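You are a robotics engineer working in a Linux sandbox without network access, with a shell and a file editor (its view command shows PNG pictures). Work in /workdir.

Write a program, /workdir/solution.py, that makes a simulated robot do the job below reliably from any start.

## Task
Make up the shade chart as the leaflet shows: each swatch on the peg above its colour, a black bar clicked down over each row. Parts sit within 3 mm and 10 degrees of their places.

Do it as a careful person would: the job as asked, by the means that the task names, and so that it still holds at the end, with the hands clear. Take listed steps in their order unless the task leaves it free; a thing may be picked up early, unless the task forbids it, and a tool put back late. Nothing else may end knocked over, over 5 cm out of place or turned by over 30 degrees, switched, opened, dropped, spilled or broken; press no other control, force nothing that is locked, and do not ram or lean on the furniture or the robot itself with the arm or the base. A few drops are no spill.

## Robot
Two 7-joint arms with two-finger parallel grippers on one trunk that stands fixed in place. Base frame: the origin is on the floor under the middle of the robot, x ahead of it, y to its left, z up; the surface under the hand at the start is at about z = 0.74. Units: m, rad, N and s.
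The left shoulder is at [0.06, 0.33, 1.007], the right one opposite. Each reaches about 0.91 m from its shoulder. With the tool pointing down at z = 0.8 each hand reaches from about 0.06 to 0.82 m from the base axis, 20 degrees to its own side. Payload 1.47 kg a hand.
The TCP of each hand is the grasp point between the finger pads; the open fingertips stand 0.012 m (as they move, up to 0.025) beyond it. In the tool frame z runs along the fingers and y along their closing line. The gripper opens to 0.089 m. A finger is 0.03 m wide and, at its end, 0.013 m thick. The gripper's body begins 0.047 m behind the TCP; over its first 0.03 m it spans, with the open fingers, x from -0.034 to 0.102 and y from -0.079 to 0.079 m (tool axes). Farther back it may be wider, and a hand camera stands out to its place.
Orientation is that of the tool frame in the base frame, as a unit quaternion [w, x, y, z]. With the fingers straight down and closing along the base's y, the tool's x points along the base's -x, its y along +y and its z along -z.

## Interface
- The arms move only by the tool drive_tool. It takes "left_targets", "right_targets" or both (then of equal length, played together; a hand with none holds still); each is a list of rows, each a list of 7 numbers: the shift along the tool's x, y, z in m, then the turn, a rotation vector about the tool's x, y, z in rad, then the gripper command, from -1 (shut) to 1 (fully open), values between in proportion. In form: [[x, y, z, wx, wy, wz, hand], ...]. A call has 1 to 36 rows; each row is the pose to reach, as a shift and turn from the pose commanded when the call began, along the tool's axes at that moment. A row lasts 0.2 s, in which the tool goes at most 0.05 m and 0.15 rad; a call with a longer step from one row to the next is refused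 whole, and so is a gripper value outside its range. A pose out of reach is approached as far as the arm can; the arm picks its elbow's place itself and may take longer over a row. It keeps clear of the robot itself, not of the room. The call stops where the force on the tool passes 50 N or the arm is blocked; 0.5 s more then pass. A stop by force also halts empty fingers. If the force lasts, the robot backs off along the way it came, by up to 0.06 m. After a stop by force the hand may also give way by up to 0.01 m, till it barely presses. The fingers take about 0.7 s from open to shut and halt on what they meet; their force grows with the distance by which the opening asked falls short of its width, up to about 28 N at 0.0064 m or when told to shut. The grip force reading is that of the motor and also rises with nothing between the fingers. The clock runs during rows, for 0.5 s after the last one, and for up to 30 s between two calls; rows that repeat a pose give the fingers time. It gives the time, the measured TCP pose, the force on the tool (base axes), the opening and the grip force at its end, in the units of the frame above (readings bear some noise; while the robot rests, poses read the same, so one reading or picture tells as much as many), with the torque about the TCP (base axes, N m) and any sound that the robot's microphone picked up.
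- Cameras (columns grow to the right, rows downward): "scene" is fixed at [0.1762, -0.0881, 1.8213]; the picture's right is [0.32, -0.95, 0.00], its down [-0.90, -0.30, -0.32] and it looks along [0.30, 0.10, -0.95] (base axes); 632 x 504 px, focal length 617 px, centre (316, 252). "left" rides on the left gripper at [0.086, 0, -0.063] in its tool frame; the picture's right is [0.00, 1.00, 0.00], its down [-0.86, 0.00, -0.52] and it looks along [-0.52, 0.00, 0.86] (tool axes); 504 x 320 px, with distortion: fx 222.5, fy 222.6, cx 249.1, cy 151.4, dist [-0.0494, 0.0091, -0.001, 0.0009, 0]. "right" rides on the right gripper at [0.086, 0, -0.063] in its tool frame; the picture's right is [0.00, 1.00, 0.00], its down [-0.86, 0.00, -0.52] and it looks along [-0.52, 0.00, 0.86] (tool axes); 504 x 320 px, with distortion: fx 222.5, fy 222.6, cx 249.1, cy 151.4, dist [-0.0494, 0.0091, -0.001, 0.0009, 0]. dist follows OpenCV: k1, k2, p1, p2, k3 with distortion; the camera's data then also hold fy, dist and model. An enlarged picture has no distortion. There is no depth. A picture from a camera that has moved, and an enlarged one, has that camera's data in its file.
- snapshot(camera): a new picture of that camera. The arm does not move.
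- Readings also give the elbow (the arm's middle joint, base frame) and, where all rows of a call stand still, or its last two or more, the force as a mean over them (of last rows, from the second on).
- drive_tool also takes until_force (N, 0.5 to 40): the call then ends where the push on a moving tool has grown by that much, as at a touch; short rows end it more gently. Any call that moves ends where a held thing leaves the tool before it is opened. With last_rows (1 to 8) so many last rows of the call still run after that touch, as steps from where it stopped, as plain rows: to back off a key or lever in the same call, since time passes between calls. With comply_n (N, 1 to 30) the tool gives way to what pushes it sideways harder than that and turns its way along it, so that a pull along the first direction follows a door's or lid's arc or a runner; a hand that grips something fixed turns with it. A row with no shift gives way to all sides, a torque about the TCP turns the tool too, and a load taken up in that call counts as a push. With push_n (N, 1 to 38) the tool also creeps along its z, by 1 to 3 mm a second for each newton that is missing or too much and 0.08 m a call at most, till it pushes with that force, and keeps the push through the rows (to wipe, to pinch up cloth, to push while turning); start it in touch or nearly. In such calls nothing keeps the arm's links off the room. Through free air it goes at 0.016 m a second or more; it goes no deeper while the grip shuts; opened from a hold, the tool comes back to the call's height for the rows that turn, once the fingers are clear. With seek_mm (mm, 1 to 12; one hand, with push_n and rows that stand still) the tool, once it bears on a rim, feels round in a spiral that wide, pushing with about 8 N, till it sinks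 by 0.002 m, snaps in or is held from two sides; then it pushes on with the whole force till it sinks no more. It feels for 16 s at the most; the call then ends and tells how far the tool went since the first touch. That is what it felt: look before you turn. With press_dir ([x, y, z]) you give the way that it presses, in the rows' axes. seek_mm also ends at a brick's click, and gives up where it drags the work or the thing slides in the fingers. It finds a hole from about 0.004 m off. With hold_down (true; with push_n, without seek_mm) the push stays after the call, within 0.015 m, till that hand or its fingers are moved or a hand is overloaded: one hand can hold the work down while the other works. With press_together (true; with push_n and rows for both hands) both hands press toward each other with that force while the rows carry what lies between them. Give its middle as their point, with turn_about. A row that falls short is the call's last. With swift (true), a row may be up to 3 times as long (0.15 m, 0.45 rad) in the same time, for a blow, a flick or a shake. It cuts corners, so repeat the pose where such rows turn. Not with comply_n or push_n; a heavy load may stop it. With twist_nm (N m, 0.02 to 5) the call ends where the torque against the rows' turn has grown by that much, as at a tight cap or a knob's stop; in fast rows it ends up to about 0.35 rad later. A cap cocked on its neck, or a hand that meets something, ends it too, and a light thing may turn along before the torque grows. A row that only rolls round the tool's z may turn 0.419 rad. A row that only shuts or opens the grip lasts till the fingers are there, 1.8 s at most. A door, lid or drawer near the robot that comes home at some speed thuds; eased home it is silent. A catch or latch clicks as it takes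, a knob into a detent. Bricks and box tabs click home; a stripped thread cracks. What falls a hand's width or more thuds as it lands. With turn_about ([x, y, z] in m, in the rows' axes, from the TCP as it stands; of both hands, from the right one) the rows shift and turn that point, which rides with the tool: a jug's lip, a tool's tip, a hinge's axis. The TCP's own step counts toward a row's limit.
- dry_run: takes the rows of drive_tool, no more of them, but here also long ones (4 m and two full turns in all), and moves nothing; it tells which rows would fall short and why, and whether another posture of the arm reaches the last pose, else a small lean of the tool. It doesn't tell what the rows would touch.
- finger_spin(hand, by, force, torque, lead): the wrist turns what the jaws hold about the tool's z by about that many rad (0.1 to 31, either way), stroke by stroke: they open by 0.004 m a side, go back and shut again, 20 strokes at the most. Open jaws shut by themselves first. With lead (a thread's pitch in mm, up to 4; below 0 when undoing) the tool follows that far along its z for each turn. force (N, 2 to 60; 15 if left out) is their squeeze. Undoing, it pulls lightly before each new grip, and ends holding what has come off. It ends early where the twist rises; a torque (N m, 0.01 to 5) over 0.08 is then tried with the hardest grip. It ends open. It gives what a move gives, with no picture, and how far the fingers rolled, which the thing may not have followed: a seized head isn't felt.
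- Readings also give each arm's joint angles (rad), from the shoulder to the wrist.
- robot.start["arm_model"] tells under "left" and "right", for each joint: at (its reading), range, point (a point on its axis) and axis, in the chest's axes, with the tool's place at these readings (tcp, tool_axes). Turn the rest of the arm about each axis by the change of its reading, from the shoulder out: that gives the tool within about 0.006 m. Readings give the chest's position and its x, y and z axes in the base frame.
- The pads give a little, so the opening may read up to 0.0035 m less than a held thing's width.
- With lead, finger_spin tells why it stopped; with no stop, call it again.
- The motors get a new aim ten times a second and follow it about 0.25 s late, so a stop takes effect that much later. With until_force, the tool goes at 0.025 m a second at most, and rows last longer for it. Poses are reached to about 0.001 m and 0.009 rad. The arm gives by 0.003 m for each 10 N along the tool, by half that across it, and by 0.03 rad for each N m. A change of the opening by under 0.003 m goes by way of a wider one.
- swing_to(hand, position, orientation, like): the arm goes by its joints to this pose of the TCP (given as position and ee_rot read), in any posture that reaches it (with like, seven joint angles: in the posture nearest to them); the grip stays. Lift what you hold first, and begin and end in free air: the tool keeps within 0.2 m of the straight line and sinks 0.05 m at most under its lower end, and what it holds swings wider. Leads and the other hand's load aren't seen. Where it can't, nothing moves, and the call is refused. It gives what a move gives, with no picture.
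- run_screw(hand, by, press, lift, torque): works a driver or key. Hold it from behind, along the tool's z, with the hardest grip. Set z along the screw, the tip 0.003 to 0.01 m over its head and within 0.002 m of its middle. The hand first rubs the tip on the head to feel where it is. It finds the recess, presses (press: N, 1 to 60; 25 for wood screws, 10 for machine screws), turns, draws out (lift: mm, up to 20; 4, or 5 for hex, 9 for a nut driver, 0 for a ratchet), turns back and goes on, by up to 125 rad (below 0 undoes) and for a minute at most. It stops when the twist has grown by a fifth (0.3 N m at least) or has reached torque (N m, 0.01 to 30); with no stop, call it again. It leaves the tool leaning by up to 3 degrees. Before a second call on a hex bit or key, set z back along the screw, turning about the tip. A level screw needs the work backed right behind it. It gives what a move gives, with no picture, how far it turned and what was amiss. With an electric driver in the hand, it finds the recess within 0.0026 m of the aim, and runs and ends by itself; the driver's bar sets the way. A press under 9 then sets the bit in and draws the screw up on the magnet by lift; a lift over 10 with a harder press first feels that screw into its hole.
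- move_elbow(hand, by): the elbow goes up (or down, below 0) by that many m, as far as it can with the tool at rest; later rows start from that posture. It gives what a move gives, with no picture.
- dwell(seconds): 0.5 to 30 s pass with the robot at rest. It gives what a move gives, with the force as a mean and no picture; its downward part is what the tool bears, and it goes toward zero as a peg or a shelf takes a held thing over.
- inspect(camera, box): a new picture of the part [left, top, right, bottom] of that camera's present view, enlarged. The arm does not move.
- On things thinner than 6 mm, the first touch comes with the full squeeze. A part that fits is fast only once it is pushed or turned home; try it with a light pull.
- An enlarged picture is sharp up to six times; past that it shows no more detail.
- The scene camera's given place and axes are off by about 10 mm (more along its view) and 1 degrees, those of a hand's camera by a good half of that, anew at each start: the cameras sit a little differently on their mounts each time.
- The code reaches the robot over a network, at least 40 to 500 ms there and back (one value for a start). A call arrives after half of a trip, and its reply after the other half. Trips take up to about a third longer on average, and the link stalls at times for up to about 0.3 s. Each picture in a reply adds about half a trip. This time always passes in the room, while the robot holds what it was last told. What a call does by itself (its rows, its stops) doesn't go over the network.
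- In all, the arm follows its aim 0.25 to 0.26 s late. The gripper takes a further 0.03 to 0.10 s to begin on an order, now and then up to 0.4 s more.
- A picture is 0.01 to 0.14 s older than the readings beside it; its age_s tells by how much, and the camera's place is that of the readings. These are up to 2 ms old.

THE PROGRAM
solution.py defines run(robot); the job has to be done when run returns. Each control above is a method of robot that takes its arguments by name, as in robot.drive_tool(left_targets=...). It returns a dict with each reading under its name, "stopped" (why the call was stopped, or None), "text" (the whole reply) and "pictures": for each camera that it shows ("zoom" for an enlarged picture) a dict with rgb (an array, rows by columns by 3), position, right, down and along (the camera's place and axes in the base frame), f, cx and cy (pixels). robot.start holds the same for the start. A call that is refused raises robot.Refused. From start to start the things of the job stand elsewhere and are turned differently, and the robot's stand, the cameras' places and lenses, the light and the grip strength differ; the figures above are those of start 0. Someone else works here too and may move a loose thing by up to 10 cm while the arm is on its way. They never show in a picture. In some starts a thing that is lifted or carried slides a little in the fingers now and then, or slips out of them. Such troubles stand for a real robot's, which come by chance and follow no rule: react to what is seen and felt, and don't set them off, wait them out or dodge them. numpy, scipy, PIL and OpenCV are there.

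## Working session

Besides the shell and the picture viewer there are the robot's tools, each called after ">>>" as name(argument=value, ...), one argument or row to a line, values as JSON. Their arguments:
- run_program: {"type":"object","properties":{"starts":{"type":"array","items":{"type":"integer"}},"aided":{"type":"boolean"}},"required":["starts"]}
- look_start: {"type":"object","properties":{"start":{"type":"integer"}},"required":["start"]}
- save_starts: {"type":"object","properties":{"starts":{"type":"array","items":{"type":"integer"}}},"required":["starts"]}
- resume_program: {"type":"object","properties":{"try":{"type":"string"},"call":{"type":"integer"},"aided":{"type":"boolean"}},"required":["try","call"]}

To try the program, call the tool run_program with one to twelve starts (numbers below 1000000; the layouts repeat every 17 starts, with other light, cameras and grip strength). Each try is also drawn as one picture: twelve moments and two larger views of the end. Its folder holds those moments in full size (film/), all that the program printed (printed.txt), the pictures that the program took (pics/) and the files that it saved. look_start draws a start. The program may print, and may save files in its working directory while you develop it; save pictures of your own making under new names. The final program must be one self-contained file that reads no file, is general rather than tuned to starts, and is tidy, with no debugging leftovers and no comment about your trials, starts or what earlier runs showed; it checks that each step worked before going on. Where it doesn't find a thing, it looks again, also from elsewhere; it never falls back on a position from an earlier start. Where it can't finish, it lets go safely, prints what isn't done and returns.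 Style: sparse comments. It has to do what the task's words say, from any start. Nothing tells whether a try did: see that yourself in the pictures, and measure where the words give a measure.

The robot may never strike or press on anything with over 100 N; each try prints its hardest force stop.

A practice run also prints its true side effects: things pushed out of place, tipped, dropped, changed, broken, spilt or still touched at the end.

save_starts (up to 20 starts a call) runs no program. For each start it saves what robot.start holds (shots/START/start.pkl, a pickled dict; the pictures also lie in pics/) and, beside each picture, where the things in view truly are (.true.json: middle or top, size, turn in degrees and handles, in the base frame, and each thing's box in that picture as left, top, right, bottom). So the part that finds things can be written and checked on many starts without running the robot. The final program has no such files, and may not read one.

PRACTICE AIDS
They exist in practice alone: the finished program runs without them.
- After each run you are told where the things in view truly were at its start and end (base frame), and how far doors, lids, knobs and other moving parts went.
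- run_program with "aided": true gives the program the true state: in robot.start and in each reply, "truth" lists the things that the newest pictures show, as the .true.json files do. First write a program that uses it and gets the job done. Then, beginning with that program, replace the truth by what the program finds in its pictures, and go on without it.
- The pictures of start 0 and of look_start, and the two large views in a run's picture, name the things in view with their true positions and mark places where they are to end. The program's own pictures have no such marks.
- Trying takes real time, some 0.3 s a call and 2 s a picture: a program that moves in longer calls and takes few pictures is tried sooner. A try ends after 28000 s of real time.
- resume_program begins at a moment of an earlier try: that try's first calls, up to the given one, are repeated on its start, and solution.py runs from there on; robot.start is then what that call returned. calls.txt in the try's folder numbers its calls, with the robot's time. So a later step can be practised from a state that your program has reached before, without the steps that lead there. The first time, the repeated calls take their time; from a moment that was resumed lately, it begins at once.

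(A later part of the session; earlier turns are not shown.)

```bash
cd /workdir && cut -c1-260 runs/020_start6/debug.txt
```

```text
[14 p-1] left 0.43 0.3 0 [0.55, 0.56, 0.54, 0.56, 0.55, 0.56, 0.53, 0.55, 0.54, 0.55, 0.53, 0.55, 0.54] [-1.26 -0.61  1.31  2.5   0.74  0.96  2.73] [-1.25 -0.59  1.3   2.51  0.72  0.95  2.74]
[14 p-1] noway 0.3 0.25
[27 p-1] left 0.6 0.3 0 [0.28, 0.26, 0.28, 0.26, 0.27, 0.25, 0.29, 0.27, 0.28, 0.26, 0.28, 0.26, 0.27] [ 0.68  0.45 -0.7   1.89  0.36  0.93  0.81] [ 0.68  0.44 -0.69  1.9   0.35  0.93  0.82]
[40 p-1] left 0.7 0.25 0.6 [0.52, 0.52, 0.52, 0.52, 0.53, 0.53, 0.52, 0.53, 0.52, 0.52, 0.51, 0.52, 0.51] [ 1.01  0.72 -0.91  1.92  1.25  0.33  2.43] [ 1.01  0.71 -0.9   1.92  1.24  0.32  2.43]
[53 p-1] left 0.45 0.1 0 [0.25, 0.19, 0.25, 0.17, 0.26, 0.17, 0.25, 0.19, 0.25, 0.18, 0.25, 0.18, 0.25] [ 1.75  0.27 -1.24  2.26  0.35  0.82 -0.18] [ 1.72  0.26 -1.22  2.25  0.35  0.83 -0.18]
[66 p-1] left 0.6 -0.05 0.3 [0.26, 0.27, 0.27, 0.25, 0.25, 0.26, 0.27, 0.25, 0.25, 0.26, 0.26, 0.26, 0.27] [ 1.02  0.64 -0.45  1.61  0.12  0.71 -2.53] [ 1.04  0.65 -0.47  1.61  0.13  0.7  -2.54]
[79 p-1] left 0.35 0.05 0 [0.29, 0.35, 0.29, 0.34, 0.29, 0.34, 0.29, 0.34, 0.29, 0.33, 0.28, 0.34, 0.28] [-0.64 -0.3   1.39  2.42  0.41  0.82  2.47] [-0.62 -0.29  1.38  2.43  0.39  0.81  2.48]
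[93 p-1] left 0.5 0.3 -0.3 [0.54, 0.51, 0.54, 0.51, 0.53, 0.53, 0.55, 0.52, 0.55, 0.52, 0.54, 0.51, 0.54] [ 1.11  0.62 -1.21  1.96  0.55  1.32  2.78] [ 1.1   0.61 -1.2   1.96  0.55  1.33  2.78]
[107 p-1] right 0.43 -0.3 0 [0.28, 0.32, 0.27, 0.33, 0.29, 0.33, 0.27, 0.33, 0.29, 0.34, 0.28, 0.33, 0.28] [ 1.15 -0.32 -1.07  2.54 -0.39  0.81 -2.3 ] [ 1.16 -0.32 -1.08  2.54 -0.4   0.8  -2.3 ]
[107 p-1] noway 0.3 -0.25
[120 p-1] right 0.6 -0.3 0 [0.29, 0.28, 0.29, 0.27, 0.29, 0.27, 0.29, 0.27, 0.28, 0.26, 0.28, 0.26, 0.28] [-0.59  0.46  0.73  1.89 -0.38  0.93 -2.28] [-0.57  0.45  0.7   1.89 -0.36  0.93 -2.29]
[133 p-1] right 0.7 -0.25 0.6 [0.51, 0.5, 0.51, 0.51, 0.51, 0.5, 0.51, 0.5, 0.5, 0.49, 0.51, 0.5, 0.5] [-0.71  0.7   0.92  1.9  -1.41  0.48 -2.02] [-0.7   0.69  0.9   1.91 -1.4   0.47 -2.03]
[146 p-1] right 0.45 -0.1 0 [0.3, 0.26, 0.31, 0.25, 0.3, 0.23, 0.3, 0.23, 0.29, 0.24, 0.29, 0.23, 0.3] [-0.73  0.32  1.3   2.25 -0.41  0.84 -2.6 ] [-0.7   0.32  1.27  2.24 -0.4   0.85 -2.61]
[159 p-1] right 0.6 0.05 0.3 [0.31, 0.31, 0.31, 0.3, 0.31, 0.31, 0.31, 0.3, 0.31, 0.31, 0.31, 0.3, 0.31] [ 0.25  0.67  0.52  1.57 -0.69  0.84 -2.06] [ 0.25  0.66  0.52  1.58 -0.68  0.84 -2.07]
[172 p-1] right 0.35 -0.05 0 [0.25, 0.3, 0.24, 0.3, 0.24, 0.3, 0.24, 0.3, 0.23, 0.3, 0.23, 0.29, 0.23] [ 2.12 -0.26 -1.35  2.43 -0.35  0.8   0.73] [ 2.11 -0.24 -1.34  2.43 -0.33  0.8   0.71]
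[185 p-1] right 0.5 -0.3 -0.3 [0.28, 0.25, 0.28, 0.25, 0.28, 0.24, 0.28, 0.25, 0.29, 0.25, 0.29, 0.25, 0.29] [-0.72  0.39  0.86  1.99 -0.26  1.21 -2.87] [-0.72  0.39  0.85  1.99 -0.26  1.22 -2.87]
```

```bash
cd /workdir; ls; wc -l src/*.py; cat src/p0_head.py src/p1_picture.py src/p2_board.py
```

```text
__pycache__
dev
pics
runs
shots
solution.py
src
start0
view
   92 src/p0_head.py
   83 src/p1_picture.py
   46 src/p2_board.py
  126 src/p3_fit.py
   29 src/p4_room.py
  135 src/p5_parts.py
   61 src/p5z_grips.py
  100 src/p6_body.py
   68 src/p7_plan.py
  165 src/p8_arm.py
  398 src/p9_job.py
 1303 total
"""Make up the shade chart: swatches onto their pegs row by row, then a bar clicked down over each row."""
import contextlib
import itertools

import cv2
import numpy as np
from scipy.ndimage import gaussian_filter1d
from scipy.optimize import linear_sum_assignment
from scipy.spatial import ConvexHull
from scipy.spatial.distance import cdist
from scipy.spatial.transform import Rotation

# Board frame: origin in the middle of the sheet, x up the page, y to its left.
ROWS = (0.104, 0.018, -0.068)
COLUMNS = (0.069, 0.023, -0.023, -0.069)
PEGS = np.array([(x, y, 0.0) for x in ROWS for y in COLUMNS])
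DOTS = PEGS - (0.035, 0, 0)
LABELS = np.vstack([PEGS - (0.064, 0, 0), [(0.130, y, 0) for y in (0.055, 0.0, -0.055)]])
DOT = (0.0167, 0.0107)
SHEET = (0.145, 0.120)
BOARD = (0.149, 0.124, 0.014)
PEG_TOP, POST_Y, POST_SHOULDER, POST_TOP = 0.010, 0.106, 0.012, 0.0235
# Swatch frame: origin under the middle of the tab, the tuft along -x. Bar frame: under its middle, x along it.
TAB = (0.010, 0.008, 0.012)
SLOT = (0.005, 0.0025)
TUFT = ((-0.010, -0.0215, -0.0383, -0.0504, -0.0565), (0.0063, 0.0106, 0.0134, 0.0101, 0.0046),
        (0.005, 0.005, 0.0046, 0.0028, 0.0005))
BAR = (0.115, 0.007, 0.009)
HOLE = 0.0035
# Leaflet frame: origin in the middle of its foot, x to its back.
LEAFLET_WIDTH, LEAFLET_LENGTH, LEAFLET_LEAN = 0.42, 0.297, np.radians(60)
TABLE, WALL_GAP = 0.74, 0.025
# Tool frame.
FULL_OPEN, TIP, PAD, FINGER, FINGER_LINK = 0.089, 0.025, 0.015, 0.011, 0.055
CAMERA, CAMERA_TILT = np.array([0.086, 0, -0.063]), 0.544
TOOL_DOWN = np.diag([-1.0, 1.0, -1.0, 1.0])
NO_LOAD = np.zeros((0, 4))
ANY, LIGHTER, DARKER = (0, 0, 0), (1 / 3,) * 3, (-1 / 3,) * 3

inv = np.linalg.inv
norm = np.linalg.norm


class Trouble(Exception):
    """A step did not work out; the caller may try it another way."""


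class NoWay(Trouble):
    """The arm cannot get to where it is wanted."""


class Lost(Trouble):
    """A part is not where it was thought to be."""


def pose(x=0.0, y=0.0, z=0.0, yaw=0.0, pitch=0.0, roll=0.0):
    x, y, z, yaw, pitch, roll = np.broadcast_arrays(x, y, z, yaw, pitch, roll)
    T = np.zeros(x.shape + (4, 4))
    angles = np.stack([yaw, pitch, roll], -1).reshape(-1, 3)
    T[..., :3, :3] = Rotation.from_euler('ZYX', angles).as_matrix().reshape(x.shape + (3, 3))
    T[..., :, 3] = np.stack([x, y, z, np.ones(x.shape)], -1)
    return T


def apply(T, points):
    points = np.asarray(points, float)
    if points.ndim == 1:
        return T[..., :3, :3] @ points + T[..., :3, 3]
    return points @ np.swapaxes(T[..., :3, :3], -1, -2) + T[..., None, :3, 3]


def raised(T, height):
    return pose(z=height) @ T


def heading(T):
    return np.arctan2(T[..., 1, 0], T[..., 0, 0])


def difference(A, B):
    """Distance and angle between two poses."""
    return norm(A[:3, 3] - B[:3, 3]), Rotation.from_matrix(A[:3, :3].T @ B[:3, :3]).magnitude()


def grid(*axes):
    return np.array(list(itertools.product(*axes)), float)


def score(finding):
    return finding[1]


class Picture:
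    """A picture with its camera; mount is the camera's shift and turn from its nominal place."""

    def __init__(self, data, mount=(0,) * 6):
        self.data = data
        self.log = np.log(data['rgb'].astype(np.float32) + 8)
        self.remount(mount)

    def remount(self, mount):
        axes = np.array([self.data[k] for k in ('right', 'down', 'along')]).T
        self.origin = self.data['position'] + axes @ mount[:3]
        self.axes = axes @ Rotation.from_rotvec(mount[3:]).as_matrix()
        return self

    def project(self, points):
        d, c = (points - self.origin) @ self.axes, self.data
        depth = np.maximum(d[..., 2], 1e-3)
        x, y = np.clip(d[..., 0] / depth, -1.6, 1.6), np.clip(d[..., 1] / depth, -1.6, 1.6)
        if c.get('dist') is not None:
            k1, k2, p1, p2, k3 = c['dist']
            r = x * x + y * y
            x, y = x * k + 2 * p1 * x * y + p2 * (r + 2 * x * x), y * k + p1 * (r + 2 * y * y) + 2 * p2 * x * y
        return np.stack([x * c['f'] + c['cx'] - 0.5, y * c.get('fy', c['f']) + c['cy'] - 0.5], -1)

    def sample(self, points):
        """Log colours at points in the room; NaN outside the picture."""
        uv = self.project(points).astype(np.float32)
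        flat = uv.reshape(-1, uv.shape[-2], 2)
        colours = cv2.remap(self.log, flat, None, cv2.INTER_LINEAR, borderValue=(np.nan,) * 3)
        return colours.reshape(uv.shape[:-1] + (3,))

    def hide(self, points):
        """Blank out what a convex body covers."""
        cv2.fillConvexPoly(self.log, cv2.convexHull(self.project(points).round().astype(np.int32)), (np.nan,) * 3)

    def plan(self, frame, half_x, half_y, step):
        """The frame's xy plane seen from above, its x along the columns and its y along the rows."""
        nx, ny = round(half_x / step), round(half_y / step)
        x, y = np.meshgrid(np.arange(-nx, nx + 1) * step, np.arange(-ny, ny + 1) * step)
        return self.sample(apply(frame, np.stack([x, y, 0 * x], -1)))

    def pixel(self, point):
        """The size of a pixel at a point."""
        return max((point - self.origin) @ self.axes[:, 2], 0.01) / self.data['f']


def blur(image, sigma):
    """Gaussian blur that ignores NaN."""
    seen = np.isfinite(image).astype(np.float32)
    total = cv2.GaussianBlur(np.nan_to_num(image).astype(np.float32), (0, 0), sigma)
    return total / np.maximum(cv2.GaussianBlur(seen, (0, 0), sigma), 1e-3)


def turned(template, angle):
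    middle = (template.shape[1] - 1) / 2, (template.shape[0] - 1) / 2
    return cv2.warpAffine(template, cv2.getRotationMatrix2D(middle, -np.degrees(angle), 1), template.shape[1::-1])


def correlate(image, template):
    return cv2.filter2D(image, -1, template, borderType=cv2.BORDER_CONSTANT)


def best_turn(respond, angles):
    """For each pixel the best response over the angles, and that angle."""
    best = respond(angles[0])
    which = np.full(best.shape, angles[0])
    for angle in angles[1:]:
        response = respond(angle)
        which[response > best] = angle
        best = np.maximum(best, response)
    return best, which


def peaks(response, radius, least):
    top = (response >= cv2.dilate(response, np.ones((2 * radius + 1,) * 2))) & (response > least)
    return sorted(zip(*np.nonzero(top)), key=lambda at: -response[at])


def at_pixel(frame, shape, step, row, column, yaw):
    return frame @ pose((column - shape[1] // 2) * step, (row - shape[0] // 2) * step, 0, yaw)


def board_print(step, half_x, half_y):
    """How dark the board is from above: rim, dots, pegs and lettering."""
    nx, ny = round(half_x / step), round(half_y / step)
    x, y = np.meshgrid(np.arange(-nx, nx + 1) * step, np.arange(-ny, ny + 1) * step)
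    dark = np.where((abs(x) > SHEET[0]) | (abs(y) > SHEET[1]), 0.3, 0.0)
    dark[(dark > 0) & (abs(x) < BOARD[0] + 0.001) & (abs(y) < BOARD[1] + 0.001)] = 1
    for dot, peg in zip(DOTS, PEGS):
        radius = np.hypot((x - dot[0]) / DOT[0], (y - dot[1]) / DOT[1])
        dark += np.clip((1 - radius) * 0.013 / step + 0.5, 0, 1)
        dark += (abs(x - peg[0]) < 0.006) & (abs(y - peg[1]) < 0.004)
    for label in LABELS:
        dark += 0.3 * ((abs(x - label[0]) < 0.004) & (abs(y - label[1]) < 0.02))
    return dark.astype(np.float32)


def board_guesses(picture, near, reach, turn):
    """The poses within a reach and a turn of a pose at which the picture looks most like the board, with their scores."""
    step, margin = 0.003, 50
    frame = pose(*near[:3, 3])
    dark = -picture.plan(frame, reach + margin * step, reach + margin * step, step).min(-1)
    relief = np.nan_to_num(np.tanh((dark - blur(dark, 4)) / 0.3))
    model = board_print(step, 0.21, 0.21)
    model = blur(model, 0.8) - blur(model, 4)
    best, yaw = best_turn(lambda a: correlate(relief, turned(model, a))[margin:-margin, margin:-margin],
                          heading(near) + np.arange(-turn, turn, 0.05))
    return [(at_pixel(frame, best.shape, step, *at, yaw[at]), best[at]) for at in peaks(best, 5, -np.inf)[:4]]


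def find_board(picture, model, near, reach, turn):
    """The print repeats itself, so several guesses are fitted and the best is kept."""
    doubt = (0.003, 0.003, 0.005, 0.02, 0.008, 0.008)
    return max((fit([picture], model, loose(T), doubt, 0.003) for T, _ in board_guesses(picture, near, reach, turn)), key=score)


def board_model(swatches=(), bars=()):
    """The edges that the board shows with swatches on these pegs and bars over these rows."""
    parts = [edge(rectangle(*SHEET, 0), 0.005, LIGHTER)]
    for k in range(len(PEGS)):
        if k not in swatches:
            parts.append(edge(ring(DOTS[k], *DOT, 20), 0.005, DARKER))
        elif k // len(COLUMNS) not in bars:
            parts.append(edge(PEGS[k] + rectangle(*SLOT, TAB[2]), 0.005, DARKER))
    shape = np.vstack(parts)
    return lambda eye: shape
```

```bash
cd /workdir; cat src/p3_fit.py src/p4_room.py src/p5_parts.py
```

```text
def edge(corners, spacing, tint=ANY, weight=1.0, normal=(0, 0, 1)):
    """Samples along a polyline that runs anticlockwise round a face: place, outward direction, tint and weight.

    The tint is the direction in colour in which the face differs from what is beside it.
    """
    rows = []
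    for a, b in itertools.pairwise(np.array(corners, float)):
        out = np.cross(b - a, normal)
        n = max(1, round(norm(out) / spacing))
        rows += [[*(a + (b - a) * (k + 0.5) / n), *out / norm(out), *tint, weight * norm(out) / n] for k in range(n)]
    return np.array(rows)


def rectangle(half_x, half_y, z):
    return [(half_x, -half_y, z), (half_x, half_y, z), (-half_x, half_y, z), (-half_x, -half_y, z), (half_x, -half_y, z)]


def ring(middle, half_x, half_y, corners):
    turn = np.linspace(0, 2 * np.pi, corners + 1)
    return np.c_[half_x * np.cos(turn), half_y * np.sin(turn), 0 * turn] + middle


def silhouette(points, eye, spacing, tint=ANY, weight=1.0):
    """Samples along the outline of a convex body as seen from eye."""
    view = eye - points.mean(0)
    view /= norm(view)
    right = np.cross((0.6, 0.8, 0), view)
    rays = points - eye
    hull = ConvexHull(np.c_[rays @ right, rays @ np.cross(view, right)] / -(rays @ view)[:, None]).vertices
    return edge(points[[*hull, hull[0]]], spacing, tint, weight, view)


def contrast(step, shape):
    tint = shape[:, 6:9]
    return np.where(tint.any(1), (step * tint).sum(-1), norm(step, axis=-1) / 1.7)


def edge_score(picture, shape, poses, gap=0.0):
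    """For each pose, how clearly the picture shows the shape's edges there (up to 1)."""
    across = shape[:, 3:6] * max(gap, 1.1 * picture.pixel(np.reshape(poses, (-1, 4, 4))[0, :3, 3]))
    step = picture.sample(apply(poses, shape[:, :3] - across)) - picture.sample(apply(poses, shape[:, :3] + across))
    strength = np.nan_to_num(contrast(step, shape))
    return strength / (abs(strength) + 0.15) @ shape[:, 9] / shape[:, 9].sum()


def search(pictures, model, place, spread, gap, rounds=6, samples=200):
    """The arguments of place(), within about spread of zero, that lay the model best on the pictures' edges."""
    random = np.random.default_rng(0)
    spread = np.array(spread, float)
    best, scatter = np.zeros(len(spread)), np.diag(spread ** 2)
    for k in range(rounds):
        trials = np.vstack([best, random.multivariate_normal(best, scatter, samples * (1 if k else 4))])
        trials = np.clip(trials, -3 * spread, 3 * spread)
        poses = place(*trials.T)
        scores = np.mean([edge_score(p, model(apply(inv(poses[0]), p.origin)), poses, gap * 0.7 ** k) for p in pictures], 0)
        top = trials[np.argsort(0.002 * ((trials / spread) ** 2).sum(1) - scores)[:samples // 12]]
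        best = top[0]
        scatter = (top - best).T @ (top - best) / len(top) + np.diag((0.15 * 0.7 ** k * spread) ** 2)
    return best, scores.max()


class Sighting:
    """The pixels at which a picture shows the edges of a model that lies near a pose."""

    def __init__(self, picture, model, T, reach):
        shape = model(apply(inv(T), picture.origin))
        offsets = np.linspace(-1.5, 1.5, 37)[:, None, None] * max(reach, 3 * picture.pixel(T[:3, 3]))
        points = apply(T, shape[:, :3] + offsets * shape[:, 3:6])
        colours = picture.sample(points)
        seen = np.isfinite(colours).all((0, 2))
        self.picture, self.expected = picture, shape[seen, 9].sum()
        self.coverage = self.expected / shape[:, 9].sum()
        colours = np.exp(np.nan_to_num(colours))
        slope = contrast(-gaussian_filter1d(colours / colours.mean(0), 2.5, axis=0, order=1), shape)
        best = 6 + slope[6:-6].argmax(0)
        index = np.arange(len(shape))
        before, peak, after = (slope[best + k, index] for k in (-1, 0, 1))
        found = seen & (peak > 0.006) & (peak > before) & (peak > after)
        shift = (before - after)[found] / (2 * (before - 2 * peak + after)[found])
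        near, far = (picture.project(points[best + k, index])[found] for k in (0, 1))
        self.pixels = near + shift[:, None] * (far - near)
        self.points = shape[found, :3]
        along = picture.project(apply(T, self.points + 1e-4 * np.cross(shape[found, 3:6], apply(inv(T), picture.origin) - self.points)))
        along -= picture.project(apply(T, self.points))
        self.normals = along[:, ::-1] * (1, -1) / norm(along, axis=1)[:, None]
        self.weights = shape[found, 9]

    def misses(self, T):
        """How far the model at a pose is from each edge, in units of the blur and the model's own error."""
        unit = 0.35 + 0.00015 / self.picture.pixel(T[:3, 3])
        return ((self.picture.project(apply(T, self.points)) - self.pixels) * self.normals).sum(1) / unit

    def agreement(self, T):
        return self.weights @ (abs(self.misses(T)) < 2) / max(self.expected, 1e-6)


def adjust(misses, x, spread, softness=(4, 2, 1, 1, 1)):
    """Robust least squares, with a pull toward zero."""
    spread = np.array(spread, float)
    for scale in softness:
        miss = misses(x)
        slopes = np.array([(misses(x + 0.01 * step) - miss) / 0.01 for step in np.diag(spread)])
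        weighted = slopes / (1 + (miss / scale) ** 2)
        x = x - spread * np.linalg.solve(weighted @ slopes.T + 2 * np.eye(len(x)), weighted @ miss + 2 * x / spread)
    return x


def fit(pictures, model, place, spread, gap):
    """The pose, of those that place() gives, at which the pictures show the model, and the share of its edges found."""
    x, _ = search(pictures, model, place, spread, gap)
    for reach in (0.0012, 0.0006):
        sightings = [Sighting(picture, model, place(*x), reach) for picture in pictures]
        x = adjust(lambda x: np.concatenate([s.misses(place(*x)) for s in sightings]), x, spread)
    T = place(*x)
    return T, sum(s.agreement(T) * s.coverage for s in sightings) / max(sum(s.coverage for s in sightings), 0.3)


def lying(T):
    """The poses of a thing that is shifted and turned on its level."""
    return lambda x, y, yaw: T @ pose(x, y, 0, yaw)


def loose(T):
    return lambda *shift: T @ pose(*shift)


def find_leaflet(pictures, board, table):
    """The leaflet stands somewhere beyond the board and is brighter than what is round it."""
    top = LEAFLET_LENGTH * np.array([np.cos(LEAFLET_LEAN), 0, np.sin(LEAFLET_LEAN)])
    side = np.array([0, LEAFLET_WIDTH / 2, 0])
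    face = (-np.sin(LEAFLET_LEAN), 0, np.cos(LEAFLET_LEAN))
    shape = edge([side, -side, top - side, top + side, side], 0.025, (0.5, 0.3, 0.2), normal=face)
    trials = grid(np.arange(0.14, 0.40, 0.012), np.arange(-0.3, 0.3, 0.02), np.arange(-0.45, 0.46, 0.06))
    trials[:, :2] += board[:2, 3]
    scores = sum(edge_score(p, shape, pose(*trials.T[:2], table, trials[:, 2]), 0.012) for p in pictures)
    found = []
    for x, y, yaw in trials[np.argsort(-scores)[:6]]:
        place = lying(pose(x, y, table, yaw))
        shift, quality = search(pictures, lambda eye: shape, place, (0.01, 0.02, 0.04), 0.012, rounds=3, samples=120)
        found.append((place(*shift), quality))
    return max(found, key=score)


def find_wall(pictures, board, table):
    """The y of the wall beside the table: there the colour changes sharply along a straight line."""
    xs, ys = board[0, 3] + np.arange(-0.15, 0.3, 0.015), np.arange(0.40, 0.80, 0.002)
    points = grid(xs, ys, [table]).reshape(len(xs), len(ys), 3)
    steps = []
    for picture in pictures:
        colour = picture.sample(points)
        steps.append(colour[:, :-6, 0] - colour[:, 6:, 0])
    strength = np.nan_to_num(np.tanh(np.vstack(steps) / 0.3)).mean(0)
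    return ys[3 + strength.argmax()] + WALL_GAP, strength.max()


def box(half_x, half_y, height):
    return grid((-half_x, half_x), (-half_y, half_y), (0, height))


TUFT_POINTS = np.array([(x, width * np.cos(a), 0.0047 + depth * np.sin(a))
                        for x, width, depth in zip(*TUFT) for a in np.linspace(0, 2 * np.pi, 12, endpoint=False)])
TAB_TOP = np.vstack([edge(rectangle(*TAB), 0.002), edge(rectangle(*SLOT, TAB[2]), 0.0013, ANY, 1.5)])


def swatch_model(eye):
    tuft = silhouette(TUFT_POINTS, eye, 0.003, ANY, 0.6)
    return np.vstack([TAB_TOP, tuft[tuft[:, 0] < -0.016]])


def swatch_guesses(picture, centre, half):
    """Poses near a point at which the picture shows a dark slot in a tab with something like a tuft beside it."""
    step = 0.0013
    frame = pose(*centre)
    tops = picture.plan(raised(frame, TAB[2]), half, half, step).mean(-1)
    tops = np.nan_to_num(tops - np.nanmedian(tops))
    colours = picture.plan(raised(frame, 0.005), half, half, step)
    ground = cv2.medianBlur(np.uint8(40 * np.nan_to_num(colours, nan=np.nanmedian(colours))), 51) / 40
    grain = np.sqrt(blur(((colours - blur(colours, 1)) ** 2).mean(-1), 1.5))
    odd = np.nan_to_num(np.tanh(norm(colours - ground, axis=-1) / 0.6 + grain / 0.15)).astype(np.float32)

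    x, y = np.meshgrid(*[np.arange(-50, 51) * step] * 2)
    along, across = abs(y) < SLOT[1] - step / 2, abs(x) < SLOT[0] - step / 2
    slot = along & across
    tab = (abs(x) < TAB[0] - step / 2) & (abs(y) < TAB[1] - step / 2)
    sides = [tab & side for side in (along & (x > SLOT[0]), along & (x < -SLOT[0]), across & (y > SLOT[1]), across & (y < -SLOT[1]))]
    sides = [np.float32(side / side.sum() - slot / slot.sum())[39:-39, 39:-39] for side in sides]
    tuft = (np.interp(-x, -np.array(TUFT[0]), TUFT[1], right=-1) > abs(y)) & (x < -0.015)
    around = (cv2.dilate(np.uint8(tuft), np.ones((11, 11))) > 0) & ~tuft & (x < -0.02)
    tuft = np.float32(tuft / tuft.sum() - 0.5 * around / around.sum())

    def respond(angle):
        framed = np.min([correlate(tops, turned(side, angle)) for side in sides], 0)
        return np.clip(framed, 0, 0.7) * correlate(odd, turned(tuft, angle))

    best, yaw = best_turn(respond, np.radians(np.arange(0, 360, 15.0)))
    return [at_pixel(frame, best.shape, step, *at, yaw[at]) for at in peaks(best, 8, 0.12)[:30]]


def tuft_colour(picture, T):
    """The tuft's colour against the white of its tab."""
    tuft = picture.sample(apply(T, grid(np.linspace(-0.044, -0.02, 12), np.linspace(-0.005, 0.005, 9), [0.008])))
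    tab = picture.sample(apply(T, grid(np.linspace(-0.008, 0.008, 9), (-0.006, -0.0045, 0.0045, 0.006), [TAB[2]])))
    return np.median(tuft, 0) - np.median(tab, 0)


def dot_colours(pictures, board):
    """Each dot's colour against the white of the sheet."""
    inside = DOTS[:, None] + grid((-0.007, 0, 0.007), (-0.004, 0, 0.004), [0])
    beside = DOTS[:, None] + grid((-0.008, 0, 0.008), (-0.017, 0.017), [0])
    return np.nanmedian([np.median(p.sample(apply(board, inside)), 1) - np.median(p.sample(apply(board, beside)), 1) for p in pictures], 0)


def find_swatches(picture, centre, half, possible):
    """Pose, quality and colour of the swatches that lie wholly in the picture, at places that are possible."""
    found = []
    for guess in swatch_guesses(picture, centre, half):
        if possible(guess) and not any(overlap(guess, T) for T, quality, _ in found if quality > 0.8):
            T, quality = fit([picture], swatch_model, lying(guess), (0.0015, 0.0015, 0.1), 0.0015)
            colour = tuft_colour(picture, T)
            if quality > 0.7 and np.isfinite(colour).all():
                found.append((T, quality, colour))
    return found


def overlap(A, B):
    spine = grid((0, -0.012, -0.024, -0.036, -0.046), [0], [0])
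    return cdist(apply(A, spine), apply(B, spine)).min() < 0.011


BAR_DOUBT = (0.0015, 0.001, 0.001, 0.006, 0.01, 0.005)
BAR_TOP = edge(rectangle(*BAR), 0.002)
BAR_TOP = np.vstack([BAR_TOP[(abs(BAR_TOP[:, 0]) > BAR[0] - 1e-4) | (np.arange(len(BAR_TOP)) % 3 == 0)]]
                    + [edge(ring((x, 0, BAR[2]), HOLE, HOLE, 12), 0.002) for x in (-POST_Y, POST_Y)])


def bar_model(eye):
    """The top may gleam and the shadow be as dark as the bar, so the edges may have any tint."""
    foot = silhouette(box(*BAR), eye, 0.006, ANY, 0.15)
    return np.vstack([BAR_TOP, foot[foot[:, 2] < 0.001]])


def bar_guesses(picture, centre, half):
    """Poses near a point at which the picture shows a dark stripe of a bar's size."""
    step = 0.003
    frame = raised(pose(*centre), 0.006)
    light = picture.plan(raised(frame, BAR[2] / 2), half, half, step).max(-1)
    valley = cv2.morphologyEx(np.nan_to_num(light), cv2.MORPH_BLACKHAT, np.ones((11, 11)))
    dark = np.where(np.isfinite(light), np.tanh(valley / 0.4), 0).astype(np.float32)
    x, y = np.meshgrid(*[np.arange(-46, 47) * step] * 2)
    bar = (abs(x) < BAR[0]) & (abs(y) < BAR[1])
    beside = (abs(x) < BAR[0]) & (abs(y) > 0.011) & (abs(y) < 0.019)
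    beyond = (abs(x) > BAR[0] + 0.002) & (abs(x) < BAR[0] + 0.015) & (abs(y) < BAR[1])
    model = np.float32(bar / bar.sum() - 0.8 * beside / beside.sum() - 0.2 * beyond / beyond.sum())
    best, yaw = best_turn(lambda a: correlate(dark, turned(model, a)), np.radians(np.arange(0, 180, 2.0)))
    return [at_pixel(frame, best.shape, step, *at, yaw[at]) for at in peaks(best, 5, 0.35)[:6]]


def trace_bar(pictures, guess):
    """The pose near a guess at which all pictures together best show a bar's long edges, and then its ends."""
    xs, ys, zs = np.linspace(-0.08, 0.08, 5), np.arange(-0.026, 0.026, 0.001), np.arange(0, 0.031, 0.002)
    level = pose(*guess[:2, 3], TABLE, heading(guess))
    shapes = [bar_model(apply(inv(guess), picture.origin)) for picture in pictures]
    poses = level @ pose(*grid(xs, ys, zs).T)
    volume = sum(edge_score(p, shape[abs(shape[:, 0]) < 0.02], poses) for p, shape in zip(pictures, shapes))
    volume = np.pad(volume.reshape(len(xs), len(ys), len(zs)), ((0, 0), (8, 8), (8, 8)))
    y, z, swerve, climb = np.mgrid[:len(ys), :len(zs), -6:7, -6:7].reshape(4, -1)
    along = np.linspace(-1, 1, len(xs))[:, None]
    lines = volume[np.arange(len(xs))[:, None], np.int32(8.5 + y + along * swerve), np.int32(8.5 + z + along * climb)]
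    k = np.where(z >= abs(climb), lines.sum(0), 0).argmax()
    line = level @ pose(0, ys[y[k]], zs[z[k]], swerve[k] * 0.001 / xs[-1], -climb[k] * 0.002 / xs[-1])
    poses = line @ pose(np.arange(-0.09, 0.09, 0.0007))
    ends = sum(edge_score(p, shape[abs(shape[:, 0]) > 0.1], poses) for p, shape in zip(pictures, shapes))
    return poses[ends.argmax()]


def find_bars(pictures, centre, half, possible):
    """Pose and quality of the bars near a point, the clearest first."""
    found = []
    for guess in (g for picture in pictures for g in bar_guesses(picture, centre, half)):
        if possible(guess) and not any(in_line(guess, T, 0.008) for T, quality in found if quality > 0.6):
            found.append(fit(pictures, bar_model, loose(trace_bar(pictures, guess)), BAR_DOUBT, 0.0015))
    found = sorted(((T, quality) for T, quality in found if quality > 0.5 and possible(T)), key=score, reverse=True)
    return [f for k, f in enumerate(found) if not any(in_line(f[0], T, 0.016) for T, _ in found[:k])]


def in_line(A, B, within):
    x, y, _ = apply(inv(A), B[:3, 3])
    return abs(x) < 0.15 and abs(y) < within and abs(A[:3, 0] @ B[:3, 0]) > 0.99
```

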